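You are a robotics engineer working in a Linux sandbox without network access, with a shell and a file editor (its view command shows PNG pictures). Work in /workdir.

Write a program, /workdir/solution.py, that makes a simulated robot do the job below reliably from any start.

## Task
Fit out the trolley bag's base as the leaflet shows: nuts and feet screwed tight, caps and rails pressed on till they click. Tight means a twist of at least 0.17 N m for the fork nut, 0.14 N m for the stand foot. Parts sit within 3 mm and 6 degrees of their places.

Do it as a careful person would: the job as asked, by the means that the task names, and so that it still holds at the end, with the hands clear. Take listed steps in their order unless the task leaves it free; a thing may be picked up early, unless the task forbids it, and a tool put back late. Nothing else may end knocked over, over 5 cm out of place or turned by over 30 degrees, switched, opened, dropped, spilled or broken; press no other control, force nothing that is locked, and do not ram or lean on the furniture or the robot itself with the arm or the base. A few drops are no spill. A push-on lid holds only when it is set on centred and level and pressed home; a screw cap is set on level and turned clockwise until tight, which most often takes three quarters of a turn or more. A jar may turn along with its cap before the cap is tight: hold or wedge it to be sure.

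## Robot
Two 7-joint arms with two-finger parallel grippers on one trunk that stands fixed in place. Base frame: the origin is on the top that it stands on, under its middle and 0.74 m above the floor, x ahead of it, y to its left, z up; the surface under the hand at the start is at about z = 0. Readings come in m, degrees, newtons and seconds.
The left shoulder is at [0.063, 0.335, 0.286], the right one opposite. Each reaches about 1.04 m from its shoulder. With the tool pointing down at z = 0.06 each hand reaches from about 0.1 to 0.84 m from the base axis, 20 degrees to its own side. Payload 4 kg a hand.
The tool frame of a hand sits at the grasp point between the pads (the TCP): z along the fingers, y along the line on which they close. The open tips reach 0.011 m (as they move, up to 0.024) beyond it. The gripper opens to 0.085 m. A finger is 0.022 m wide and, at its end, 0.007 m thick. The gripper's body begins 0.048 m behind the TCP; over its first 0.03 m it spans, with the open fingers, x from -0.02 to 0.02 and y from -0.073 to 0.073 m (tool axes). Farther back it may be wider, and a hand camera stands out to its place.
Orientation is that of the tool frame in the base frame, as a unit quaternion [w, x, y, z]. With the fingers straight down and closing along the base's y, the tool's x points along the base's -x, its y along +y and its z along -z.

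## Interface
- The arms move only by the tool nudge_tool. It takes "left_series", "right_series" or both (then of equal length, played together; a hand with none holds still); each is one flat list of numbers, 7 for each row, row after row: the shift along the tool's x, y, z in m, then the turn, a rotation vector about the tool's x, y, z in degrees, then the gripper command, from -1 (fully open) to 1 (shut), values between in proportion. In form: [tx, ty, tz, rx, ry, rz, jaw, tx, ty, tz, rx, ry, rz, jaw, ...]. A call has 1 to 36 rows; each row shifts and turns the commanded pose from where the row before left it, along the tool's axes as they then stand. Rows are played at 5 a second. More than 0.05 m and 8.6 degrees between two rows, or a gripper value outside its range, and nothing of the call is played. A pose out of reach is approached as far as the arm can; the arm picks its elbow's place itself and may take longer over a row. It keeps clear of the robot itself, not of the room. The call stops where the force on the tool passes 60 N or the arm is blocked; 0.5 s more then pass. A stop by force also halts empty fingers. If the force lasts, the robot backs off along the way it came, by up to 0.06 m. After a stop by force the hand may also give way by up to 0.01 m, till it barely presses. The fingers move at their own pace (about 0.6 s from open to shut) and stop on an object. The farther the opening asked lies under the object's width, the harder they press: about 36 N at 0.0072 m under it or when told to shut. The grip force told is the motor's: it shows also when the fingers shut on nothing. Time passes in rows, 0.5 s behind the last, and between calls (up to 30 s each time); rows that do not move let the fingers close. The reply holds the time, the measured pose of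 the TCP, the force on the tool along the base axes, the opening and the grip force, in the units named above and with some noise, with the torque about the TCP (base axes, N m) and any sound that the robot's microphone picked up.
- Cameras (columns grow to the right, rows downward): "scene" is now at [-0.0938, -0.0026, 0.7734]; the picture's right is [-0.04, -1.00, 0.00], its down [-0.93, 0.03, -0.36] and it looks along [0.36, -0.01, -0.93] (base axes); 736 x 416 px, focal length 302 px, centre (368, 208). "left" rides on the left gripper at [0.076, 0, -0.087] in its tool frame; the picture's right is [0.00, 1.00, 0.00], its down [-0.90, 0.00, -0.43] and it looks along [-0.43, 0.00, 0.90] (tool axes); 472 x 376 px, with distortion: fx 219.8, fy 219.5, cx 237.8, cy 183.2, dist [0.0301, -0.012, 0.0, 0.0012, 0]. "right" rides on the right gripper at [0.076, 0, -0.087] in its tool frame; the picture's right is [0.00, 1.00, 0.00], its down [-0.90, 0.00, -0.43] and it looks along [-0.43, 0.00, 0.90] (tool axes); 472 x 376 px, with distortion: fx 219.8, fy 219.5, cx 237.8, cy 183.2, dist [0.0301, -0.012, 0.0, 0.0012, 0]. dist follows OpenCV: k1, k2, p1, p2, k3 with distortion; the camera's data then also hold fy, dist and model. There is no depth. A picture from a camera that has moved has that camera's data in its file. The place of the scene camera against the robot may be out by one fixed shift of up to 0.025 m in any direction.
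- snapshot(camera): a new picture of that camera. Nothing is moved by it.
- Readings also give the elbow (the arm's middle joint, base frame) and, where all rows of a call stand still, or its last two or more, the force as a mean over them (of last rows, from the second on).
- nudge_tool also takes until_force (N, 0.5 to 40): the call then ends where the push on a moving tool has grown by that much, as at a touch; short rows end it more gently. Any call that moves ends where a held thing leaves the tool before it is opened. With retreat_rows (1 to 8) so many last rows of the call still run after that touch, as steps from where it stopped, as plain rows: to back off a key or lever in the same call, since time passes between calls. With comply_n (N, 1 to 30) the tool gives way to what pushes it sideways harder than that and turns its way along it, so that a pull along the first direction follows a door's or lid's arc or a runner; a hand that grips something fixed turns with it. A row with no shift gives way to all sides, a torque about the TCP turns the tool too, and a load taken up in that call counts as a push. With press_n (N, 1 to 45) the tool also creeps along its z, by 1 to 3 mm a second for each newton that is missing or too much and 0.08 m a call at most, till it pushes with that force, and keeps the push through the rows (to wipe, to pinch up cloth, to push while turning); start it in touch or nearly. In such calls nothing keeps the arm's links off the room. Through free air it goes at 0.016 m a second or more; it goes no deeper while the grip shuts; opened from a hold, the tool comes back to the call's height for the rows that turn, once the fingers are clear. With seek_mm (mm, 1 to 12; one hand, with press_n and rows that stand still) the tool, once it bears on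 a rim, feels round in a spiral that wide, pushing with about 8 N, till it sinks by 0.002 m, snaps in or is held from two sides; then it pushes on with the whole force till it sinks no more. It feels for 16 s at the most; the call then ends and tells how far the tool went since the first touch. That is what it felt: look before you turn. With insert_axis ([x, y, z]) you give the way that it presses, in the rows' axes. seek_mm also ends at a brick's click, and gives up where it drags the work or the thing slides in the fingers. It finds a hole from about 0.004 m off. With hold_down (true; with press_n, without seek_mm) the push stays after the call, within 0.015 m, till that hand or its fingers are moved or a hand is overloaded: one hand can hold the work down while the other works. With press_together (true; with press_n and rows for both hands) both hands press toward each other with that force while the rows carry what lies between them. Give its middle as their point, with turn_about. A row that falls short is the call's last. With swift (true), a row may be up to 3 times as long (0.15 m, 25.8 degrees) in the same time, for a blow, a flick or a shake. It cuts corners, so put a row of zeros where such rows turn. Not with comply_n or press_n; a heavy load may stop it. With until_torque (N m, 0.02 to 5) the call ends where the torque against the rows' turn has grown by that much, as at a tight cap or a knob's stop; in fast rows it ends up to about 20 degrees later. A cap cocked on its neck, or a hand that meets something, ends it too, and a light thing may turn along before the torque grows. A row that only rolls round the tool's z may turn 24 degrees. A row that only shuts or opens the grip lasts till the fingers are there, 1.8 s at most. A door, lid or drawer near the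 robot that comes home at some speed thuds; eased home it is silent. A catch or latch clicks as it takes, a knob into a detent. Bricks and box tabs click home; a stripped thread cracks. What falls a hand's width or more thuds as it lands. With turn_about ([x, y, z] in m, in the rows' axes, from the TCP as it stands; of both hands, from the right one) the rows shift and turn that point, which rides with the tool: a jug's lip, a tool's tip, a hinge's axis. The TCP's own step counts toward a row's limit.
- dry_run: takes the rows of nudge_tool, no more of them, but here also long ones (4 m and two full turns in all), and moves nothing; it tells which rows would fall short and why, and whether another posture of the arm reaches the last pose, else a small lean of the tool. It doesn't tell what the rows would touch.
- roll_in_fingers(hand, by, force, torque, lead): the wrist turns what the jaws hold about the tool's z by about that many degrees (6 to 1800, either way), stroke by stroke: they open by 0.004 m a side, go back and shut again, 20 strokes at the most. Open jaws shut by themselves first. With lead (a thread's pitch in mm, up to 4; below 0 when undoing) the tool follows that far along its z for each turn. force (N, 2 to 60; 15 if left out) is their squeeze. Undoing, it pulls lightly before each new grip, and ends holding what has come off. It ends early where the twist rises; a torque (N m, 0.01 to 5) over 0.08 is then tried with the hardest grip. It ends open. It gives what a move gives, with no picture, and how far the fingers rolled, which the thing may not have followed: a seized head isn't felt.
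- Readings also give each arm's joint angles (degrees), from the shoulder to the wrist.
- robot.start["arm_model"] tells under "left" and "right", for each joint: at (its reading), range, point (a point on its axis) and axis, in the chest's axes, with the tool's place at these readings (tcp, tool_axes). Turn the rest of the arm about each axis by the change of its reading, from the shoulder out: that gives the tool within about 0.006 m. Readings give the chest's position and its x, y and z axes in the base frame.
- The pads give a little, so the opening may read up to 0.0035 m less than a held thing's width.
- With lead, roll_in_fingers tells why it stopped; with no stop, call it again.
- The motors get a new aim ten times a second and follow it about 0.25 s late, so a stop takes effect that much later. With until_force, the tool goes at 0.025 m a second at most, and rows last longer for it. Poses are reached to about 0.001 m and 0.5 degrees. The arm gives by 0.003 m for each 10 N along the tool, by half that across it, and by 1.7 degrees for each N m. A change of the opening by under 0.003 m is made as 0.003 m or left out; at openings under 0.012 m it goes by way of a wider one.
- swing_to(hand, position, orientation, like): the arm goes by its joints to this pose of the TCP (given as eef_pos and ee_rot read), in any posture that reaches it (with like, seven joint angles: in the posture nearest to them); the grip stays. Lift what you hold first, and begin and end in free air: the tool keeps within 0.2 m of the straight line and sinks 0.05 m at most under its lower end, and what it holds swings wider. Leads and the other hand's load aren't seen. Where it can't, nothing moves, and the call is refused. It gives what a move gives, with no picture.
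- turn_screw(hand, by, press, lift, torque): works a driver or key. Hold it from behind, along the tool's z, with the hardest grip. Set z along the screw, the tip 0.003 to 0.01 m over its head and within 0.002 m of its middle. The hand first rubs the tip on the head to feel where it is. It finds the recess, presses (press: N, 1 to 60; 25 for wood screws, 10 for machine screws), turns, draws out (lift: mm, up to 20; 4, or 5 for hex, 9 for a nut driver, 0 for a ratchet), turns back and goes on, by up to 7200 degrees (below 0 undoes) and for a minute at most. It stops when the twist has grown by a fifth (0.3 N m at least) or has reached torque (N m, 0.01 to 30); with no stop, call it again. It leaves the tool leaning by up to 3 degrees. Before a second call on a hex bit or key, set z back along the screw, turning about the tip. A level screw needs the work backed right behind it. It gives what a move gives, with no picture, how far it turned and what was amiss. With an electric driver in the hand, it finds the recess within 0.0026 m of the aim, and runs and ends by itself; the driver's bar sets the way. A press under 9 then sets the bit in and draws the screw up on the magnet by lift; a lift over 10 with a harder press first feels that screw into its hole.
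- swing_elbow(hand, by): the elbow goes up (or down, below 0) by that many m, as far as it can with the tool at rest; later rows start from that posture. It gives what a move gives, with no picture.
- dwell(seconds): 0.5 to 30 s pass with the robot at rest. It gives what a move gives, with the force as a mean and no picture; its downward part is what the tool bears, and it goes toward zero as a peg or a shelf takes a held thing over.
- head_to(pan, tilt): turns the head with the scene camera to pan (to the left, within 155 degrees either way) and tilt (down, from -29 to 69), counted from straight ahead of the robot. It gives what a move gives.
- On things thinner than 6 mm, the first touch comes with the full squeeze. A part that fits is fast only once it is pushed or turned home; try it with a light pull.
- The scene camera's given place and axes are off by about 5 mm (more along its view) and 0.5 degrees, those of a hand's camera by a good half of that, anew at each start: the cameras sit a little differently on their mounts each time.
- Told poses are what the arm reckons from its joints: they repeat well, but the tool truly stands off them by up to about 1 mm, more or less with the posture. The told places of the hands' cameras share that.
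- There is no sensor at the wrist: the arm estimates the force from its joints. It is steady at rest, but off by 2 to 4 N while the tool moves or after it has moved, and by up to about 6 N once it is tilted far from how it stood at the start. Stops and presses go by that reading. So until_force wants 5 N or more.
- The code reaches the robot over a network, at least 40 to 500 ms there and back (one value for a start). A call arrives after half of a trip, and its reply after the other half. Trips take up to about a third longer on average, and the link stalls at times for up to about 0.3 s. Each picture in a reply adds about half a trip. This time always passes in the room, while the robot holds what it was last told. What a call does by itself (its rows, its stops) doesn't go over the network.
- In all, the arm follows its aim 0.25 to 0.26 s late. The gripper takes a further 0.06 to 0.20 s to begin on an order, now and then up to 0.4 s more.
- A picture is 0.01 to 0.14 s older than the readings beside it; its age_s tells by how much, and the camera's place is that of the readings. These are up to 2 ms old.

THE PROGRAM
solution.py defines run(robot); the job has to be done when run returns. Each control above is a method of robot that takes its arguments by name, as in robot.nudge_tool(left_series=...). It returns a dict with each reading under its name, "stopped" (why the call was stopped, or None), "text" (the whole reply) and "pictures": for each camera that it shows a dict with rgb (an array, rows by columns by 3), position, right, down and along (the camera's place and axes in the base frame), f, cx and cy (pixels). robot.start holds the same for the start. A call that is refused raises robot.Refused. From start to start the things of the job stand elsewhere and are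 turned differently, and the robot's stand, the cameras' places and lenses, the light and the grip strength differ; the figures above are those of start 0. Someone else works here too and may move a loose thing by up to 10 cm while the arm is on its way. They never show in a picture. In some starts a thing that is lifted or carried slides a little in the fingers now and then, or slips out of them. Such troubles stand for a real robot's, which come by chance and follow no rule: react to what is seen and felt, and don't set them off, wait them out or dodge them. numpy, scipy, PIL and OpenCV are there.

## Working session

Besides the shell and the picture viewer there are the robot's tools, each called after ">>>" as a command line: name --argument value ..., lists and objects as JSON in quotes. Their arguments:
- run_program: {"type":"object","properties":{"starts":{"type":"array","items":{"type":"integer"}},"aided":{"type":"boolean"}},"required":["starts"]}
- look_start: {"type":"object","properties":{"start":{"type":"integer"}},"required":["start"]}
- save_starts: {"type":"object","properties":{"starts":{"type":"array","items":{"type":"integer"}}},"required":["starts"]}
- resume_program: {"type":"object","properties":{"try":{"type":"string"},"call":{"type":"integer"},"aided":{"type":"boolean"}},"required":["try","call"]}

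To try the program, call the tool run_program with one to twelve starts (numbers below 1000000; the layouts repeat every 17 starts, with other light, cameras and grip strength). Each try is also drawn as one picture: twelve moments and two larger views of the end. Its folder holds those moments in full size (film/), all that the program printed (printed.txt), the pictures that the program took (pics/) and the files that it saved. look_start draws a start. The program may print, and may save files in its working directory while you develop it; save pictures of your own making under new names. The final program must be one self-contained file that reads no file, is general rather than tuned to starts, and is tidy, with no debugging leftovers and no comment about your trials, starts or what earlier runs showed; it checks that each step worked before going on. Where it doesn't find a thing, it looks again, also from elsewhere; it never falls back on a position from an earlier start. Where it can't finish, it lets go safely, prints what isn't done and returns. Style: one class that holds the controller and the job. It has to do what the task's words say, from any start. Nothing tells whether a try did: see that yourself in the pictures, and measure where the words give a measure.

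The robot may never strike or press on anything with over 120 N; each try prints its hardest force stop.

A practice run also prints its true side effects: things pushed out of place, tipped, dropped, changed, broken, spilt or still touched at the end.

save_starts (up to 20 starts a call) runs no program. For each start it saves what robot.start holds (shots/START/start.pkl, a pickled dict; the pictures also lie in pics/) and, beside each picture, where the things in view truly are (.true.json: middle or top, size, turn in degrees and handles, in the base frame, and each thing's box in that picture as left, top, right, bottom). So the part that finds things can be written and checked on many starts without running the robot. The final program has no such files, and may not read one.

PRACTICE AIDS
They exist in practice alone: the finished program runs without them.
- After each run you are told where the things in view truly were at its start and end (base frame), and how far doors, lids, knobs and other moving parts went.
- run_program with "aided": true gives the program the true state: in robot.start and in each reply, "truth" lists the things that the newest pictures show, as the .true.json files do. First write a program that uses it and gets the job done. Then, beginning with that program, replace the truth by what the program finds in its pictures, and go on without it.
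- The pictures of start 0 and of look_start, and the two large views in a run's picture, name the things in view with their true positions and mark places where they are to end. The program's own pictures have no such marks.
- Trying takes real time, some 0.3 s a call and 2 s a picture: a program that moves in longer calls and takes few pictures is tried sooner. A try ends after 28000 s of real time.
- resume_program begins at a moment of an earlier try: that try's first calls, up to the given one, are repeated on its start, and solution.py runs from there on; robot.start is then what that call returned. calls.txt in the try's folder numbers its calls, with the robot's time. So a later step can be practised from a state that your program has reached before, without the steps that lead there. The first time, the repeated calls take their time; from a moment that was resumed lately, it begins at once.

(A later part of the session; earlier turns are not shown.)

```bash
cd /workdir && wc -l src/*.py && cat mk.sh && cat src/a_head.py src/b_shape.py src/e_kit.py
```

```text
  113 src/a_head.py
  108 src/b_shape.py
  146 src/c_vision.py
   79 src/d_arm.py
  118 src/e_kit.py
  292 src/f_find.py
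  281 src/g_job.py
  291 src/h_see.py
  137 src/i_plan.py
  311 src/j_fit.py
    3 src/z_run.py
 1879 total
#!/bin/sh
# mk.sh [eN]: the program alone, or with the debugging layer and an experiment behind it
if [ -z "$1" ]; then cat src/[a-z]_*.py | grep -v '#D$' > solution.py; else cat src/[a-y]_*.py dev/armconst.py dev/dbg.py dev/$1.py > solution.py; fi
"""Fits out the trolley bag's base as its leaflet shows.

Lengths are in metres. A pose is a 4x4 matrix; a part's own z is its upright or its axis.
"""
import contextlib
import functools
import itertools
import math
import re

import cv2
import numpy as np
from scipy.linalg import block_diag
from scipy.spatial import ConvexHull
from scipy.spatial.transform import Rotation

MM = 0.001
X, Y, Z = np.eye(3)
HANDS = ("left", "right")
SIDES = {"left": 1, "right": -1}


class Bag:
    """A bundle of named values, equal only to itself."""

    def __init__(self, **values):
        self.__dict__.update(values)


# ---------------------------------------------------------------- poses

def unit(v):
    v = np.asarray(v, float)
    return v / (np.linalg.norm(v, axis=-1, keepdims=True) + 1e-15)


def rotation(vector):
    return cv2.Rodrigues(np.asarray(vector, float))[0]


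def rotation_vector(matrix):
    return Rotation.from_matrix(matrix[:3, :3]).as_rotvec()


def pose_of(position=(0, 0, 0), axes=None):
    pose = np.eye(4)
    pose[:3, 3] = position
    if axes is not None:
        pose[:3, :3] = axes
    return pose


def shift(x=0.0, y=0.0, z=0.0):
    return pose_of((x, y, z))


def turn(axis, degrees):
    return pose_of(axes=rotation(unit(axis) * math.radians(degrees)))


def inverse(pose):
    return pose_of(-pose[:3, :3].T @ pose[:3, 3], pose[:3, :3].T)


def carry(pose, points):
    return np.asarray(points, float) @ pose[:3, :3].T + pose[:3, 3]


def moved(pose, vector):
    return pose_of(pose[:3, 3] + vector, pose[:3, :3])


def twisted(pose, twist):
    """The pose shifted by twist[:3] and turned about its origin by twist[3:], in outer axes."""
    return pose_of(pose[:3, 3] + twist[:3], rotation(twist[3:]) @ pose[:3, :3])


def angle_between(a, b):
    return math.degrees(math.acos(np.clip(unit(a) @ unit(b), -1, 1)))


def apart(a, b):
    """Distance and angle in degrees between two poses."""
    cosine = (np.trace(a[:3, :3].T @ b[:3, :3]) - 1) / 2
    return np.linalg.norm(a[:3, 3] - b[:3, 3]), math.degrees(math.acos(np.clip(cosine, -1, 1)))


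def alike(a, b):
    distance, angle = apart(a, b)
    return distance < 0.025 and angle < 25


def heading(vector):
    return math.degrees(math.atan2(vector[1], vector[0]))


def aligning(a, b):
    """The least turn that takes direction a to direction b."""
    axis = np.cross(a, b)
    if np.linalg.norm(axis) < 1e-9:
        axis = np.cross(a, X if abs(unit(a)[0]) < 0.9 else Y)
    return turn(axis, angle_between(a, b))


def pointing_down(yaw=0.0, pitch=0.0):
    return turn(Z, yaw) @ turn(Y, 180 + pitch)


def lean_of(tools):
    """The angle in degrees between the fingers and straight down."""
    return np.degrees(np.arccos(np.clip(-tools[..., 2, 2], -1, 1)))


# ---------------------------------------------------------------- shapes, as unions of convex pieces

def box(x0, x1, y0, y1, z0, z1):
    return np.array(list(itertools.product((x0, x1), (y0, y1), (z0, z1))), float) * MM


def lathe(profile, x=0.0, y=0.0, sides=32):
    """A convex body of revolution from (radius, height) pairs in mm."""
    angles = np.arange(sides) * 2 * np.pi / sides
    return np.array([(x + r * math.cos(a), y + r * math.sin(a), z) for r, z in profile for a in angles]) * MM


def rounded_box(half_x, half_y, radius, levels):
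    """A slab with round upright corners; levels are (inset, height) pairs in mm."""
    points = []
    for (inset, z), quarter, step in itertools.product(levels, range(4), range(7)):
        a, middle = (quarter + step / 6) * np.pi / 2, (quarter + 0.5) * np.pi / 2
        points.append((math.copysign(half_x - radius, math.cos(middle)) + (radius - inset) * math.cos(a),
                       math.copysign(half_y - radius, math.sin(middle)) + (radius - inset) * math.sin(a), z))
    return np.array(points) * MM


def ring(centre, normal, radius):
    """The rim of a hole or of a coloured disc, in mm."""
    return np.array(centre, float) * MM, np.array(normal, float), radius * MM, False


def band(height, radius):
    """A groove or a change of colour round a body of revolution, in mm."""
    return Z * height * MM, Z, radius * MM, True


def make_shape(pieces, rings=(), spacing=1.5, crease=50):
    """Bounding planes of each piece, and points along all edges with the normals of their two faces."""
    planes, rows = [], []
    for points in pieces:
        hull = ConvexHull(points)
        planes.append(np.unique(hull.equations.round(6) + 0.0, axis=0))
        for face, neighbours in enumerate(hull.neighbors):
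            for corner, other in enumerate(neighbours):
                n1, n2 = hull.equations[face, :3], hull.equations[other, :3]
                if other > face and n1 @ n2 < 0.9999:
                    a, b = points[np.delete(hull.simplices[face], corner)]
                    length = np.linalg.norm(b - a)
                    count = max(1, round(length / (spacing * MM)))
                    rows += [np.r_[a + (b - a) * (k + 0.5) / count, (b - a) / length, n1, n2,
                                   angle_between(n1, n2) > crease, length / count] for k in range(count)]
    for centre, normal, radius, radial in rings:
        u = aligning(Z, normal)[:3, 0]
        v = np.cross(normal, u)
        count = max(12, round(2 * np.pi * radius / (spacing * MM)))
        for a in np.arange(count) * 2 * np.pi / count:
            spoke = u * math.cos(a) + v * math.sin(a)
            face = spoke if radial else normal
            rows.append(np.r_[centre + radius * spoke, np.cross(normal, spoke), face, face, 1, 2 * np.pi * radius / count])
    rows = np.array(rows)
    corners = np.vstack(pieces)
    middle = (corners.min(0) + corners.max(0)) / 2
    return Bag(pieces=pieces, planes=planes, low=corners.min(0), high=corners.max(0), points=rows[:, :3], tangents=rows[:, 3:6], face1=rows[:, 6:9],
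               face2=rows[:, 9:12], sharp=rows[:, 12] > 0, lengths=rows[:, 13], corners=corners, middle=middle,
               radius=np.linalg.norm(corners - middle, axis=1).max())


def skin(pieces, spacing):
    """Points all over the surface of convex pieces, about so many mm apart."""
    points = []
    for piece in pieces:
        for a, b, c in piece[ConvexHull(piece).simplices]:
            count = math.ceil(max(np.linalg.norm([b - a, c - a, c - b], axis=1)) / (0.6 * spacing * MM))
            shares = np.argwhere(np.tri(count + 1)[::-1]) / count
            points.append(a + shares @ [b - a, c - a])
    points = np.vstack(points)
    middle = points.mean(0)
    points = points[np.argsort(-np.linalg.norm(points - middle, axis=1))]
    return points[np.unique((points / (spacing * MM)).round(), axis=0, return_index=True)[1]]


def first_hit(shape, eye, rays):
    """Where eye + t * ray first enters the shape (t; infinite for a miss), in the shape's frame."""
    best, towards = np.full(len(rays), np.inf), shape.middle - eye
    near = np.flatnonzero(towards @ towards - (unit(rays) @ towards) ** 2 < shape.radius ** 2)
    for planes in shape.planes:
        slope = rays[near] @ planes[:, :3].T
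        slope[np.abs(slope) < 1e-12] = 1e-12
        t = -(planes[:, :3] @ eye + planes[:, 3]) / slope
        enter, leave = np.where(slope < 0, t, -np.inf).max(1), np.where(slope > 0, t, np.inf).min(1)
        best[near] = np.where((enter < leave) & (leave > 0), np.minimum(best[near], enter), best[near])
    return best


def clearance(shape, points):
    """A lower bound of each point's distance from the shape; below zero inside it."""
    return np.min([(points @ planes[:, :3].T + planes[:, 3]).max(1) for planes in shape.planes], axis=0)


def gap_to(shape, pose, points, within):
    """The least clearance of the points from a placed shape, if under `within`."""
    local = (points - pose[:3, 3]) @ pose[:3, :3]
    near = local[((local > shape.low - within) & (local < shape.high + within)).all(1)]
    return min(within, clearance(shape, near).min()) if len(near) else within


def along_segment(a, b, points):
    """Each point's distance from the segment between a and b."""
    share = np.clip((points - a) @ (b - a) / ((b - a) @ (b - a)), 0, 1)
    return np.linalg.norm(points - a - share[:, None] * (b - a), axis=1)


# ---------------------------------------------------------------- the kit, in mm

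def make_kind(name, colours, pieces, rings, rests, pinches, twins=(), round_=False, count=2, crease=50):
    """A kind of part. Rests are the directions in it that may point down; the first is that of its place.

    A pinch is a cost, a closing direction, the point between the pads, the width there, and how far the tips may pass
    that point, best first. Twins are turns that leave the part as it was; a round part also keeps under any spin.
    """
    shape = make_shape(pieces, rings, crease=crease)
    grasps = []
    for cost, closing, point, width, depths in pinches:
        leans = [0] if round_ and closing[2] else np.arange(0, 360, 7.5)
        for (lesser, depth), lean in itertools.product(enumerate(depths), leans):
            along = turn(closing, lean)[:3, :3] @ (-X if closing[2] else -Z)
            for side in (1,) if round_ else (1, -1):
                axes = np.c_[np.cross(side * closing, along), side * closing, along]
                pose = pose_of(np.array(point) * MM + along * (depth * MM - tip_reach(width * MM)), axes)
                grasps.append(Bag(pose=pose, width=width * MM, cost=cost + 0.6 * lesser))
    spins = [turn(Z, angle) for angle in (range(0, 360, 15) if round_ else (0,))]
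    return Bag(name=name, shape=shape, skin=skin(pieces, 4), rests=unit(rests), grasps=grasps, round=round_, count=count,
               colours=colours, twins=np.array([twin @ spin for twin in (np.eye(4), *twins) for spin in spins]))


def on_both_sides(*pieces, axis=1):
    return [piece * np.where(np.arange(3) == axis, side, 1) for piece in pieces for side in (1, -1)]


FORK = make_kind(
    "wheel fork", "grey",
    [box(-47, 47, -19, 19, 0, 5), *on_both_sides(box(6, 40, 11.6, 19, 5, 47)),
     box(6, 9, -11.6, 11.6, 5, 9.3), box(37, 40, -11.6, 11.6, 5, 9.3)],
    [ring((-33, 0, 5), Z, 3.6), ring((23, 0, 5), Z, 4.6), ring((-33, 0, 0), -Z, 3.6), ring((23, 0, 0), -Z, 4.6),
     *(ring((23, side * y, 35.6), side * facing * Y, 4.5) for y, facing in ((19, 1), (11.6, -1)) for side in (1, -1))],
    [-Z, Y, -Y, Z, (0.99, 0, 0.15), (-0.62, 0, 0.78)],
    [(0, Y, (23, 0, 30), 38, (10, 2)), (1, X, (23, 15.3, 32), 34, (8, 2)), (1, X, (23, -15.3, 32), 34, (8, 2))])
NUT = make_kind(
    "fork nut", "shiny", [lathe([(12.5, -4), (12.5, 8)]), lathe([(7.5, -8), (7.5, -4)])],
    [ring((0, 0, side * 8), side * Z, 2.8) for side in (1, -1)],
    [-Z, X, Z, (0.75, 0, -0.66)], [(0, Y, (0, 0, 2), 25, (6, 3, 0)), (3, Y, (0, 0, -4), 25, (3,)), (3, Y, (0, 0, 8), 25, (3,)), (5, Z, (0, 0, 0), 16, (4, 0))], round_=True)
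WHEEL = make_kind(
    "wheel", "dark", [lathe([(23, -10.5), (27, -7.2), (28, 0), (27, 7.2), (23, 10.5)], sides=40)],
    [ring((0, 0, side * 10.5), side * Z, radius) for side in (1, -1) for radius in (4.2, 19.2)],
    [X, -Z], [(0, Z, (0, 0, 0), 21, (-15,)), (1, Y, (0, 0, 0), 56, (4,))], twins=[turn(X, 180)], round_=True)
PIN = make_kind(
    "axle pin", "shiny", [lathe([(7, -14), (7.8, -13), (7.8, 0)]), lathe([(3.95, 0), (3.95, 47.3), (2.4, 48.8)], sides=20)], [],
    [X, (0.996, 0, 0.09), -Z], [(0, Y, (0, 0, -13.5), 16, (5, 3)), (5, Z, (0, 0, 17.4), 63, (3,))], round_=True)
AXLE_CAP = make_kind(
    "axle cap", "yellow", [lathe([(9, 0), (8.8, 15.8)])], [ring((0, 0, 0), -Z, 4.2), band(10.5, 8.9)],
    [X, -Z, Z], [(0, Y, (0, 0, 14), 18, (2.7,)), (1, Y, (0, 0, 8), 18, (4, 0)), (5, Z, (0, 0, 8), 16, (4, 0))], round_=True)
FOOT = make_kind(
    "stand foot", "grey", [lathe([(17, 0), (14, 62)])], [ring((0, 0, 0), -Z, 3), band(56, 14.3)],
    [-Z, (1, 0, 0.048), Z], [(0, Y, (0, 0, 40), 31, (12, 5)), (1, Y, (0, 0, 24), 32, (6,)), (5, Z, (0, 0, 31), 62, (6, 0))], round_=True)
RAIL = make_kind(
    "skid rail", "dark", [np.vstack([box(-46, 46, -9, 9, 0, 8.4), box(-35.8, 35.8, -8.6, 8.6, 17, 17)])],
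    [ring((side * 35, 0, 0), -Z, 3.2) for side in (1, -1)],
    [-Z, Y, Z], [(0, Y, (0, 0, 8.5), 18, (5, 2)), (1, Y, (15, 0, 8.5), 18, (4,)), (2, Z, (0, 0, 8.5), 17, (-3,))],
    twins=[turn(Z, 180)], crease=30)
HANDLE = make_kind(
    "grab handle", "dark",
    [box(-60, 60, -11, 11, 0, 5), rounded_box(33, 9.6, 2, [(1, 23.5), (0, 24.5), (0, 32), (1.6, 33.7)]),
     *on_both_sides(box(25, 33, -8.3, 8.3, 5, 23.5), axis=0)],
    [ring((side * 48, 0, z), facing * Z, 3.6) for side in (1, -1) for z, facing in ((5, 1), (0, -1))],
    [-Z, (0, 1, 0.04), Z], [(0, Y, (0, 0, 28), 19.6, (10, 5)), (1, X, (0, 0, 24), 66, (6, 2))], twins=[turn(Z, 180)], count=1)
HANDLE_CAP = make_kind(
    "handle cap", "shiny", [lathe([(8.4, 0), (8.3, 13.9)])], [ring((0, 0, 0), -Z, 3), band(9.7, 8.4)],
    [-Z, X, Z], [(0, Y, (0, 0, 7), 17, (4.5, 2.5)), (1, Y, (0, 0, 9), 17, (1.5, 0)), (3, Y, (0, 0, 1), 17, (3,)), (3, Y, (0, 0, 13), 17, (3,)), (5, Z, (0, 0, 7), 14, (4, 0))], round_=True)
KINDS = (FORK, NUT, WHEEL, PIN, AXLE_CAP, FOOT, RAIL, HANDLE, HANDLE_CAP)

# The pan's frame lies in the middle of its top, with x towards the leaflet; the bench is given in that frame.
PAN_TOP, BOARD_TOP = 37 * MM, 8.8 * MM
PAN = make_shape([rounded_box(95, 140, 16, [(0, -28), (0, -3), (0.9, -0.9), (3, 0)])], spacing=5)
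STUDS = make_shape([lathe([(3, 0), (3, height - 0.8), (2.2, height)], x, side * y, 16) for side in (1, -1)
                    for x, y, height in ((-66, 108, 11), (-66, 48, 14), (-2, 42, 7.3), (68, 42, 7.3), (6, 108, 21))])
FITTED_PAN = make_shape(PAN.pieces + STUDS.pieces, spacing=3)
BOARD = make_shape([box(-116, 212, -380, 380, -37, -28.2)], spacing=10)
TABLE = make_shape([box(-900, 900, -1500, 1500, -300, -37)], spacing=1000)
HOLDERS = make_shape(on_both_sides(box(-106, -55, 100, 151, -28, -8), box(55, 106, 100, 151, -28, -8),
                                   box(-34, -12, 303, 317, -28, -18), box(24, 37, 269, 301, -28, -13),
                                   box(145, 151, 152, 178, -28, -22), box(179, 185, 152, 178, -28, -22),
                                   box(58, 66, 104, 112, 0, 5)), spacing=10)
LETTERING = make_shape([box(-35, -25, -28, 28, 0, 0.1), box(-112, -99, 273, 368, -28.2, -28.1)], spacing=100)
BACKDROP = make_shape([np.vstack([box(238, 500, -285, 285, -37, -37), box(385, 500, -285, 285, 245, 245)]),
                       box(410, 500, -1200, 1200, -37, 1000), box(208, 500, -1200, -408, -37, 75),
                       box(-130, 130, -1200, -640, -37, 30), box(100, 500, 700, 1200, -37, 150)], spacing=100)
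CRADLES = [(kind, shift(x * MM, side * y * MM, z * MM) @ turn(X, side * 90)) for side in (1, -1)
           for kind, x, y, z in ((WHEEL, 165, 165, 0), (PIN, 30.5, 305, -10.2), (AXLE_CAP, -23, 318, -11))]
WORK_AREA = box(-340, 400, -620, 620, 0, 0)
SPARE_PLACES = np.array([(33, 0, 0), (-20, 0, 0), (62, 0, 0), (150, 0, 0), *(
    (x, side * y, 0) for side in (1, -1) for x, y in ((185, 70), (-98, 215), (20, 215), (130, 250), (165, 362), (90, 362), (-60, 362)))]) * MM
GAUGE_PLACES = np.array([(33, y, 0) for y in (-35, 0, 35)] + [(-25, y, 0) for y in (-15, 15)]) * MM


def make_slots():
    """The places of the parts in the leaflet's order.

    Each has the way in, how far out along it the part is still free, and how near it must come to have caught on.
    """
    slots = []
    for kind, (x, y, z), free, caught, host in (
            (FORK, (39, 108, 0), 24, 2.8, None), (NUT, (6, 108, 14), 18, 11, FORK), (WHEEL, (62, 108, 35), 43, 4, FORK),
            (PIN, (62, 127, 35), 53, 4, WHEEL), (AXLE_CAP, (62, 88.5, 35), 15, 4, PIN), (FOOT, (-66, 108, 0), 14, 7.5, None),
            (RAIL, (33, 42, 0), 10, 5.5, None), (HANDLE, (-66, 0, 0), 17, 3, None), (HANDLE_CAP, (-66, 48, 6), 11, 10, HANDLE)):
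        for side in (1, -1)[:kind.count]:
            spin = turn(X, side * 90) if kind in (WHEEL, PIN, AXLE_CAP) else turn(Z, 90 * (kind is HANDLE))
            hosts = [slot for slot in slots if slot.kind is host and (slot.side == side or host.count == 1)]
            slots.append(Bag(kind=kind, side=side, pose=shift(x * MM, side * y * MM, z * MM) @ spin, free=free * MM,
                             way={PIN: -side * Y, AXLE_CAP: side * Y}.get(kind, -Z), caught=caught * MM,
                             hosts=hosts + (hosts[0].hosts if hosts else []), filled=False, done=False, tries=0))
    return slots


@functools.lru_cache(4)
def assembly(slots, pan=True):
    """The parts in these slots as one shape, with or without the pan."""
    return make_shape(FITTED_PAN.pieces * pan + [carry(slot.pose, piece) for slot in slots for piece in slot.kind.shape.pieces],
                      spacing=3 if pan else 1.5)
```

```bash
cd /workdir && cat src/c_vision.py src/f_find.py
```

```text
# ---------------------------------------------------------------- cameras and model fitting

def make_view(picture, mount):
    """A picture with its camera; `mount` is how the camera truly sits against its told place."""
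    axes = Rotation.from_matrix(np.array([picture["right"], picture["down"], picture["along"]], float).T)
    told = pose_of(picture["position"], axes.as_matrix())
    return Bag(told=told, pose=told @ mount, focal=np.array([picture["f"], picture.get("fy", picture["f"])]),
               centre=np.array([picture["cx"], picture["cy"]]), dist=np.array(picture.get("dist", np.zeros(5)), float),
               image=np.array(picture["rgb"], np.float32), matter=None, blind=None)


def project(view, points):
    local = (np.asarray(points, float).reshape(-1, 3) - view.pose[:3, 3]) @ view.pose[:3, :3]
    x, y = (local[:, :2] / np.maximum(local[:, 2:], 1e-3)).clip(-1.9, 1.9).T
    k1, k2, p1, p2, _ = view.dist
    r2 = x * x + y * y
    gain = 1 + k1 * r2 + k2 * np.minimum(r2, 2.5) ** 2
    return np.c_[x * gain + 2 * p1 * x * y + p2 * (r2 + 2 * x * x),
                 y * gain + 2 * p2 * x * y + p1 * (r2 + 2 * y * y)] * view.focal + view.centre


def rays_through(view, pixels):
    matrix = np.array([[view.focal[0], 0, view.centre[0]], [0, view.focal[1], view.centre[1]], [0, 0, 1]])
    flat = cv2.undistortPoints(np.array(pixels, float).reshape(-1, 1, 2), matrix, view.dist).reshape(-1, 2)
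    return np.c_[flat, np.ones(len(flat))] @ view.pose[:3, :3].T


def on_level(view, pixels, height):
    rays = rays_through(view, pixels)
    return view.pose[:3, 3] + rays * (height - view.pose[2, 3]) / np.minimum(rays[:, 2:], -1e-3)


def in_frame(view, pixels, border=3):
    return ((pixels >= border) & (pixels < np.array(view.image.shape[1::-1]) - border)).all(-1)


def sample(image, pixels):
    pixels = np.asarray(pixels, np.float32)
    if not len(pixels):
        return np.zeros(pixels.shape[:-1] + image.shape[2:], image.dtype)
    flat = pixels.reshape(len(pixels), -1, 2)
    values = cv2.remap(image, flat[..., 0], flat[..., 1], cv2.INTER_LINEAR, borderMode=cv2.BORDER_REPLICATE)
    return values.reshape(pixels.shape[:-1] + image.shape[2:])


def seen_edges(shape, pose, view, others=()):
    """The shape's edge points that this view shows, each with its pixel and its normal in the picture."""
    eye = carry(inverse(pose), view.pose[:3, 3])
    rays = shape.points - eye
    front1, front2 = (rays * shape.face1).sum(1) < 0, (rays * shape.face2).sum(1) < 0
    index = np.flatnonzero((front1 != front2) | (front1 & shape.sharp))
    rays, limb = rays[index], (front1 != front2)[index]
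    across = unit(np.cross(rays, shape.tangents[index]))
    across *= np.where((across * (shape.face1 + shape.face2)[index]).sum(1) < 0, -1, 1)[:, None]
    depth = np.linalg.norm(rays, axis=1)
    keep = first_hit(shape, eye, rays + across * 0.05 * MM) > 1 - 0.6 * MM / depth
    outline = limb & np.isinf(first_hit(shape, eye, rays + across * (depth * 1.5 / view.focal[0])[:, None]))
    world = carry(pose, shape.points[index])
    pixels = project(view, world)
    along = project(view, world + shape.tangents[index] @ pose[:3, :3].T * 0.1 * MM) - pixels
    scale = np.linalg.norm(along, axis=1) + 1e-9
    normals = np.c_[-along[:, 1], along[:, 0]] / scale[:, None]
    outward = project(view, world + across @ pose[:3, :3].T * 0.1 * MM) - pixels
    normals *= np.where((normals * outward).sum(1) < 0, -1, 1)[:, None]
    keep &= in_frame(view, pixels) & ((world - view.pose[:3, 3]) @ view.pose[:3, 2] > 0.02)
    if view.blind is not None and keep.any():
        keep &= sample(view.blind, pixels) == 0
    for other, other_pose in others:
        if keep.any():
            back = inverse(other_pose)
            other_eye = carry(back, view.pose[:3, 3])
            keep[keep] = first_hit(other, other_eye, carry(back, world[keep]) - other_eye) > 1 - 0.6 * MM / depth[keep]
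    weights = np.minimum(shape.lengths[index] * scale / (0.1 * MM), 4.0) / 2
    return Bag(points=shape.points[index][keep], pixels=pixels[keep], normals=normals[keep], outline=outline[keep],
               weights=weights[keep])


def seek_edges(view, edges, reach):
    """For each edge point, how far along its normal the picture's edge lies, and how clear it is (0 to 1)."""
    steps = np.arange(-reach - 2, reach + 2.01, 0.5)
    line = edges.pixels[:, None] + edges.normals[:, None] * steps[:, None]
    side = edges.normals[:, None, ::-1] * (-0.7, 0.7)
    profile = sum(sample(view.image, line + side * k) for k in (-1, 0, 1)) / 3
    slope = np.linalg.norm(profile[:, 4:] + profile[:, 3:-1] - profile[:, 1:-3] - profile[:, :-4], axis=2) / 3
    inner = slope[:, 1:-1]
    places = steps[3:-3]
    merit = np.where((inner >= slope[:, :-2]) & (inner > slope[:, 2:]), inner / (inner + 10), 0)
    if view.matter is not None:
        matter = sample(view.matter, line)
        drop = matter[:, :-6] - matter[:, 6:]
        merit *= np.where(edges.outline[:, None], np.clip(0.45 + 0.8 * drop, 0.1, 1), 1)
    best = (merit * np.exp(-0.5 * (places / reach) ** 2)).argmax(1)
    row = np.arange(len(best))
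    before, peak, after = slope[row, best], slope[row, best + 1], slope[row, best + 2]
    offsets = places[best] + 0.25 * np.clip((after - before) / (2 * peak - before - after + 1e-6), -1, 1)
    return offsets, np.where(merit[row, best] > 0, np.clip((peak - 2.5) / 6, 0, 1), 0)


def stiffness(spreads, axes=np.eye(3)):
    """The weight of a belief in a pose, from its spreads in mm along these axes and in degrees about them."""
    frame = np.kron(np.eye(2), axes[:3, :3])
    return frame @ np.diag(np.r_[np.array(spreads[:3]) * MM, np.radians(spreads[3:])] ** -2.0) @ frame.T


def twist_between(start, end):
    return np.r_[end[:3, 3] - start[:3, 3], rotation_vector(end[:3, :3] @ start[:3, :3].T)]


def refine(shape, pose, views, reaches, belief, others=(), camera=None, swell=0.001):
    """Pulls the shape's edges onto those of the pictures, held by a belief (a pose and its stiffness).

    With `camera`, the stiffness of the belief that the camera sits as told, its mount is fitted as well,
    and with it the arm's small error in each view. Glare may move the whole outline by about `swell` pixels.
    """
    unknowns, beliefs = [pose], [belief]
    if camera is not None:
        unknowns += [inverse(views[0].told) @ views[0].pose] + [np.eye(4)] * len(views)
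        beliefs += [(np.eye(4), camera)] + [(np.eye(4), stiffness((0.5, 0.5, 0.5, 0.1, 0.1, 0.1)))] * len(views)
    hold = block_diag(*(weight for _, weight in beliefs), swell ** -2)
    for reach in reaches:
        rows, found = [], []
        for index, view in enumerate(views):
            edges = seen_edges(shape, unknowns[0], view, others)
            world, told = carry(unknowns[0], edges.points), view.told[:3, :3]
            pull = np.array([((project(view, world + 0.1 * MM * axis) - edges.pixels) * edges.normals).sum(1)
                             for axis in (X, Y, Z)]).T / (0.1 * MM)
            blocks = [np.c_[pull, np.cross(world - unknowns[0][:3, 3], pull)]]
            if camera is not None:
                ride = -np.c_[pull @ told, np.cross(world - view.pose[:3, 3], pull) @ told]
                blocks += [ride] + [ride * (k == index) for k in range(len(views))]
            rows.append(np.c_[np.hstack(blocks), edges.outline])
            found.append(np.c_[(*seek_edges(view, edges, reach), edges.weights)] if len(world) else np.zeros((0, 3)))
        rows, (offsets, clear, weights) = np.vstack(rows), np.vstack(found).T
        wanted = np.concatenate([twist_between(now, then) for now, (then, _) in zip(unknowns, beliefs)] + [[0]])
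        step = np.zeros(len(hold))
        for tolerance in reach * np.array([1, 0.6, 0.4, 0.3, 0.25, 0.25]):
            trust = weights * clear / (1 + ((offsets - rows @ step) / tolerance) ** 2) ** 2 / max(0.7, 0.2 * reach) ** 2
            normal = rows.T @ (rows * trust[:, None]) + hold
            step = np.linalg.solve(normal, rows.T @ (trust * offsets) + hold @ wanted)
        unknowns = [twisted(now, twist) for now, twist in zip(unknowns, step[:-1].reshape(-1, 6))]
        for view, error in zip(views, unknowns[2:]):
            view.pose = view.told @ error @ unknowns[1]
    agreed = (weights * clear * np.exp(-0.5 * ((offsets - rows @ step) / 0.7) ** 2)).sum()
    return Bag(pose=unknowns[0], mount=unknowns[:2][-1], agreed=agreed, length=weights.sum(),
               share=agreed / max(weights.sum(), 1e-9), spread=np.sqrt(np.diag(np.linalg.inv(normal))))

# ---------------------------------------------------------------- telling parts from the bench

SURFACES = np.array([(81, 109, 95), (180, 151, 112), (203, 66, 83)], np.float32)  # mat, wood, pan
COARSE = 4


def ramp(value, low, high):
    return np.clip((value - low) / (high - low), 0, 1)


def widened(mask, pixels):
    return cv2.dilate(mask.astype(np.uint8), cv2.getStructuringElement(cv2.MORPH_ELLIPSE, (2 * pixels + 1,) * 2)) > 0


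def redness(view):
    red, green, blue = view.image.transpose(2, 0, 1)
    return ((red > 1.8 * green) & (blue > 0.85 * green)).astype(np.float32)


def spot_pan(view):
    """The pose of the red patch that has the pan's size, or None."""
    _, labels, stats, _ = cv2.connectedComponentsWithStats(redness(view).astype(np.uint8))
    for label in np.flatnonzero(stats[1:, cv2.CC_STAT_AREA] > 1000) + 1:
        points = on_level(view, np.argwhere(labels == label)[:, ::-1], PAN_TOP)[:, :2]
        centre, sides, angle = cv2.minAreaRect(points.astype(np.float32))
        if np.abs(np.sort(sides) - (PAN.high - PAN.low)[:2]).sum() < 0.05:
            return shift(*centre, PAN_TOP) @ turn(Z, (angle + 90 * (sides[0] > sides[1]) + 90) % 180 - 90)
    return None


def levelled(pan):
    return shift(*pan[:2, 3], PAN_TOP) @ turn(Z, heading(pan[:3, 0]))


def draw(canvas, shape, pixels):
    """Fills the shape's pieces, given the pixels of all its corners."""
    for piece in np.split((pixels * 16).round().astype(np.int32), np.cumsum([len(piece) for piece in shape.pieces[:-1]], dtype=int)):
        cv2.fillConvexPoly(canvas, cv2.convexHull(piece), 1, cv2.LINE_8, 4)
    return canvas


def silhouette(view, shape, pose):
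    canvas, corners = np.zeros(view.image.shape[:2], np.uint8), carry(pose, shape.corners)
    if ((corners - view.pose[:3, 3]) @ view.pose[:3, 2]).max() > 0.02:
        draw(canvas, shape, project(view, corners))
    return canvas > 0


def read_colours(view, pan):
    """Marks where the view is blocked, and how much each pixel differs from the bare bench."""
    height, width = view.image.shape[:2]
    grid = np.mgrid[:height // COARSE, :width // COARSE][::-1].reshape(2, -1).T * COARSE + (COARSE - 1) / 2
    eye, rays = view.pose[:3, 3], unit(rays_through(view, grid))

    def hit(shape, pose=pan):
        return first_hit(shape, carry(inverse(pose), eye), rays @ pose[:3, :3])

    def picture(mask):
        return cv2.resize(mask.reshape(height // COARSE, -1).astype(np.float32), (width, height)) > 0.3

    ground = carry(inverse(pan), on_level(view, grid, 0))[:, :2]
    blocked = ((ground < WORK_AREA.min(0)[:2]) | (ground > WORK_AREA.max(0)[:2])).any(1)
    for solid in ((BACKDROP, pan), *view.hands):
        blocked |= np.isfinite(hit(*solid))
    for start, end, radius in view.links:
        balls = np.linspace(start, end, 2 + int(np.linalg.norm(end - start) / 0.025)) - eye
        blocked |= ((balls ** 2).sum(1) - np.maximum(rays @ balls.T, 0) ** 2 < (radius - 0.007) ** 2).any(1)
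    view.blind = widened(picture(blocked), 3).astype(np.uint8)
    on_pan, on_holders = hit(PAN), hit(HOLDERS)
    view.busy = (widened(picture((on_holders < on_pan) | np.isfinite(hit(LETTERING))), 2)
                 | widened(silhouette(view, STUDS, pan), 3))
    surface = np.where(on_pan < on_holders, 2, np.isfinite(np.minimum(hit(BOARD), on_pan)).astype(int))
    smooth = cv2.GaussianBlur(view.image, (0, 0), 0.7)
    shown = ~blocked if (~blocked).sum() > 50 else np.ones(len(grid), bool)
    smooth /= np.median(sample(smooth, grid[shown]) / SURFACES[surface[shown]], axis=0).clip(0.2).astype(np.float32)
    near = [widened(picture(surface == k), 5) for k in range(3)]
    difference = np.full((height, width), 9, np.float32)
    palette = [(SURFACES[0], near[0], 0.4), (SURFACES[1], near[1], 0.5)]
    palette += [(SURFACES[2] + sheen, near[2], 0.25) for sheen in (-20, 0, 25)]
    palette += [(SURFACES[2] + share * (SURFACES[k] - SURFACES[2]), near[2] & near[k], 0.4)
                for k in (0, 1) for share in (0.25, 0.5, 0.75)]
    for colour, where, shade in palette:
        light = np.clip(smooth[where] @ colour / (colour @ colour), shade, 1.4)[:, None]
        off = np.linalg.norm(smooth[where] / light - colour, axis=1) / np.linalg.norm(colour)
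        difference[where] = np.minimum(difference[where], off)
    view.matter, view.tone = ramp(difference, 0.045, 0.105).astype(np.float32), smooth
    view.likeness = {kind.colours: likeness(view, kind.colours) for kind in KINDS}


def likeness(view, colours):
    """For each pixel, from -1 to 1, whether it may show a part of these colours."""
    red, green, blue = view.tone.transpose(2, 0, 1)
    yellow = ramp(1 - blue / (green + 8), 0.4, 0.55) * ramp(green / (red + 8), 0.5, 0.65)
    bright = (red + green + blue) / 3
    fitting = {"yellow": yellow, "shiny": (1 - yellow) * ramp(bright, 25, 75), "grey": (1 - yellow) * ramp(bright, 5, 45) * ramp(bright, 220, 160),
               "dark": (1 - yellow) * ramp(bright, 150, 80)}[colours]
    bare = 0.35 if colours == "shiny" else 1
    return (view.matter * (1.5 * fitting - 0.5) - bare * (1 - view.matter)).astype(np.float32)


def weigh(view, others):
    """Prepares the view's evidence for parts beyond those that are known."""
    taken = np.zeros(view.blind.shape, bool)
    for shape, pose in others:
        taken |= silhouette(view, shape, pose)
    view.trust = (np.where(view.busy, 0.3, 1) * (view.blind == 0) * ~widened(taken, 2)).astype(np.float32)
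    view.evidence = {colours: like * view.trust for colours, like in view.likeness.items()}


def ground_under(pan, points):
    x, y = carry(inverse(pan), points)[:, :2].T
    inside = [(x > shape.low[0]) & (x < shape.high[0]) & (y > shape.low[1]) & (y < shape.high[1]) for shape in (PAN, BOARD)]
    return np.select(inside, (PAN_TOP, BOARD_TOP), 0)


def settled(kind, rest, pose, pan):
    """The pose let down on the bench on that rest, tipping over the board's edge where its middle lies beyond it."""
    middle = carry(pose, kind.skin.mean(0))
    pose = pose_of(middle) @ aligning(pose[:3, :3] @ rest, -Z) @ pose_of(-middle) @ pose
    x, y = carry(inverse(pan), middle)[:2]
    edges = [(x - BOARD.high[0], Y), (BOARD.low[0] - x, -Y), (y - BOARD.high[1], -X), (BOARD.low[1] - y, X)]
    hinge, best = pan[:3, :3] @ max(edges, key=lambda edge: edge[0])[1], None
    for angle in range(0, 56, 2):
        tipped = pose_of(middle) @ turn(hinge, angle) @ pose_of(-middle) @ pose
        points = carry(tipped, kind.skin)
        lift = (ground_under(pan, points) - points[:, 2]).max()
        if best and lift > best[0] + 0.2 * MM:
            break
        if not best or lift < best[0] - 0.02 * MM:
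            best = lift, moved(tipped, Z * lift)
    return best[1]


def stances(kind, rest):
    """The part on this rest at all headings, its middle over the origin."""
    base = aligning(rest, -Z)
    base[:3, 3] = -carry(base, kind.shape.middle)
    base[2, 3] -= carry(base, kind.shape.corners)[:, 2].min()
    poses = [turn(Z, yaw) @ base for yaw in range(0, 360, 15)]
    half = any(apart(poses[0] @ twin, poses[12])[1] < 5 for twin in kind.twins)
    return poses[:1] if kind.round and abs(rest[2]) == 1 else poses[:12] if half else poses


def screen(views, place, kinds, reach):
    """Slides each stance's shadow over the views' evidence near the place; yields the best scores and poses."""
    cell = 2 * MM
    half, moves = 60, round(reach / cell)
    steps = np.arange(-half - moves, half + moves + 1) * cell
    plane = place + np.stack(np.meshgrid(steps, steps, 0), -1).reshape(-1, 3)
    flattened = []
    for view in views:
        pixels = project(view, plane).reshape(len(steps), -1, 2)
        inside = in_frame(view, pixels, 0)
        flattened.append({colours: sample(evidence, pixels) * inside for colours, evidence in view.evidence.items()})
    for kind in kinds:
        for rest in kind.rests:
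            tried = []
            for stance in stances(kind, rest):
                corners, total = carry(stance, kind.shape.corners), 0
                for view, flat in zip(views, flattened):
                    eye = view.pose[:3, 3] - place
                    shadow = (eye + (corners - eye) * (eye[2] / np.maximum(eye[2] - corners[:, 2:], 0.01)))[:, :2]
                    shadow = np.clip(shadow / cell + half, 0, 2 * half)
                    (left, top), (right, bottom) = shadow.min(0).astype(int), shadow.max(0).astype(int) + 1
                    template = draw(np.zeros((bottom - top, right - left), np.float32), kind.shape, shadow - (left, top))
                    total += cv2.matchTemplate(flat[kind.colours][top:bottom + 2 * moves, left:right + 2 * moves],
                                               template, cv2.TM_CCORR)
                _, score, _, (x, y) = cv2.minMaxLoc(total)
                tried.append((score, moved(stance, place + np.array([x - moves, y - moves, 0]) * cell)))
            while tried:
                score, pose = max(tried, key=lambda entry: entry[0])
                yield score, kind, rest, pose
                tried = [entry for entry in tried if apart(entry[1], pose)[1] > (40 if kind.shape.radius < 0.02 else 130)]


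def pixel_size(view, point):
    return np.linalg.norm(point - view.pose[:3, 3]) / view.focal[0]


def scored(fit, kind, views):
    """Adds how well the fitted part explains the views."""
    fit.kind, fit.area, fit.cover = kind, 1e-9, 0
    for view in views:
        inside = silhouette(view, kind.shape, fit.pose)
        fit.area += view.trust[inside].sum()
        fit.cover += view.evidence[kind.colours][inside].sum()
    fit.score = fit.cover + 12 * (fit.agreed - 0.4 * fit.length)
    return fit


def plausible(fit):
    return fit.cover > max(0.15, 0.85 - fit.share) * fit.area and fit.share > 0.35 and fit.score > 60


def stands_out(fit, view):
    """Whether the fitted part's colours differ from those around it, as a patch of glare's don't."""
    inside = silhouette(view, fit.kind.shape, fit.pose)
    core, around = (mask & (view.trust > 0) for mask in (~widened(~inside, 1), widened(inside, 5) & ~widened(inside, 2)))
    if min(core.sum(), around.sum()) < 5:
        return True
    return np.abs(np.log((view.tone[core] + 10) / np.median(view.tone[around] + 10, axis=0))).max(1).mean() > 0.16


def examine(kind, pose, views, pan, others, rest=None, spreads=(10, 10, 1, 0.7, 0.7, 15), slack=0.008, rounds=2):
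    """Fits a part near the pose; given a rest, it lies on the bench with that side down."""
    middle = carry(pose, kind.shape.middle)
    reach = np.clip(slack / min(pixel_size(view, middle) for view in views), 3, 14)
    for _ in range(rounds):
        if rest is not None:
            pose = settled(kind, rest, pose, pan)
        fit = refine(kind.shape, pose, views, (reach, max(2, reach / 2)), (pose, stiffness(spreads)), others)
        pose, reach = fit.pose, max(2, reach / 3)
    fit.rest, fit.cradle = rest, None
    return scored(fit, kind, views)


def examine_cradle(kind, cradle, views, pan, others):
    """Fits a part that lies in this cradle, which gives it its height and its heading."""
    fit = examine(kind, pan @ cradle, views, pan, others, spreads=(3, 3, 0.01, 0.01, 0.01, 0.05), slack=0.005)
    fit.cradle = cradle
    return fit


def identify(views, place, pan, others, kinds=KINDS, reach=0.036):
    """The fits of the parts that may lie near the place."""
    def best_first(fits):
        return sorted(fits, key=lambda fit: -fit.score)

    place = np.r_[place[:2], ground_under(pan, [place])]
    ranked = sorted(screen(views, place, kinds, reach), key=lambda entry: -entry[0])
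    rough = best_first(examine(kind, pose, views, pan, others, rest, slack=kind.shape.radius / 6 + 0.002, rounds=1)
                       for score, kind, rest, pose in ranked[:30] if score > 0.55 * ranked[0][0] > 0)
    fits = [examine(fit.kind, fit.pose, views, pan, others, fit.rest, slack=0.003) for fit in rough[:7]]
    for fit in fits:
        fit.score -= 0.12 * abs(fit.score) * (fit.rest @ fit.kind.rests[0] < 0.99)
    for kind, pose in CRADLES:
        if kind in kinds and np.linalg.norm(carry(pan @ pose, kind.shape.middle)[:2] - place[:2]) < reach + 0.01:
            fits.append(examine_cradle(kind, pose, views, pan, others))
            fits[-1].score *= 1.5
    for fit in best_first(fits)[:2]:
        points = carry(fit.pose, fit.kind.skin)
        props = [(HOLDERS, pan), (STUDS, pan), *others[1:]]
        if fit.share < 0.65 and fit.cradle is None and (np.ptp(ground_under(pan, np.vstack([points + 0.004 * way for way in (X, -X, Y, -Y)]))) > 0
                                 or any(gap_to(*prop, points, 0.004) < 0.004 for prop in props)
                                 or any(along_segment(a, b, points).min() < radius + 0.004 for a, b, radius in views[0].links)):
            fits.append(examine(fit.kind, fit.pose, views, pan, others, spreads=(5, 5, 4, 15, 15, 15), rounds=3))
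            fits[-1].score -= 0.1 * abs(fits[-1].score) + 80
    return fits


def visible(view, points, others):
    """Which of the points the view shows."""
    pixels = project(view, points)
    seen = in_frame(view, pixels) & (sample(view.blind, pixels) == 0)
    for shape, pose in others:
        eye = carry(inverse(pose), view.pose[:3, 3])
        seen &= first_hit(shape, eye, carry(inverse(pose), points) - eye) > 0.995
    return seen


def blobs(view, pan):
    """The places where the view shows matter that no known part explains, the largest first."""
    mask = cv2.morphologyEx((view.matter * view.trust > 0.5).astype(np.uint8), cv2.MORPH_OPEN, np.ones((3, 3), np.uint8))
    depth = cv2.distanceTransform(mask, cv2.DIST_L2, 3)
    count, labels = cv2.connectedComponents(mask)
    inland = ~widened(np.pad(view.blind[1:-1, 1:-1], 1, constant_values=1), 7)
    found = []
    for label in np.flatnonzero(np.bincount(labels[inland], minlength=count)[1:] >= 12) + 1:
        pixels = np.argwhere(labels == label)[:, ::-1]
        depths = depth[labels == label]
        core = pixels[depths.argmax()]
        level = ground_under(pan, on_level(view, core, PAN_TOP + 0.008))[0]
        if level < PAN_TOP:
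            level = min(BOARD_TOP, ground_under(pan, on_level(view, core, BOARD_TOP + 0.01))[0])
        points = on_level(view, pixels, level + 0.012)
        size = pixel_size(view, points[depths.argmax()])
        near = points[np.linalg.norm(points - points[depths.argmax()], axis=1) < 0.045]
        if depths.max() * size > 3 * MM and len(near) * size ** 2 > 90 * MM ** 2:
            found.append((len(near) * size ** 2, near.mean(0)))
    return [place for _, place in sorted(found, key=lambda entry: -entry[0])]


def righting_angle(kind, rest):
    """How far the part may be tipped off this rest and still surely fall back; rolling doesn't count."""
    upright = aligning(rest, -Z)
    corners = carry(upright, kind.shape.corners - kind.skin.mean(0))
    height, rolls = -corners[:, 2].min(), kind.round and abs(rest[2]) < 0.9
    footprint, axis = corners[corners[:, 2] < 0.6 * MM - height], heading(upright[:3, 2])
    width = min((footprint @ turn(Z, axis + angle)[:3, 0]).max() for angle in range(0, 360, 180 if rolls else 15))
    return max(0, math.degrees(math.atan2(width, height)) - 7)
```

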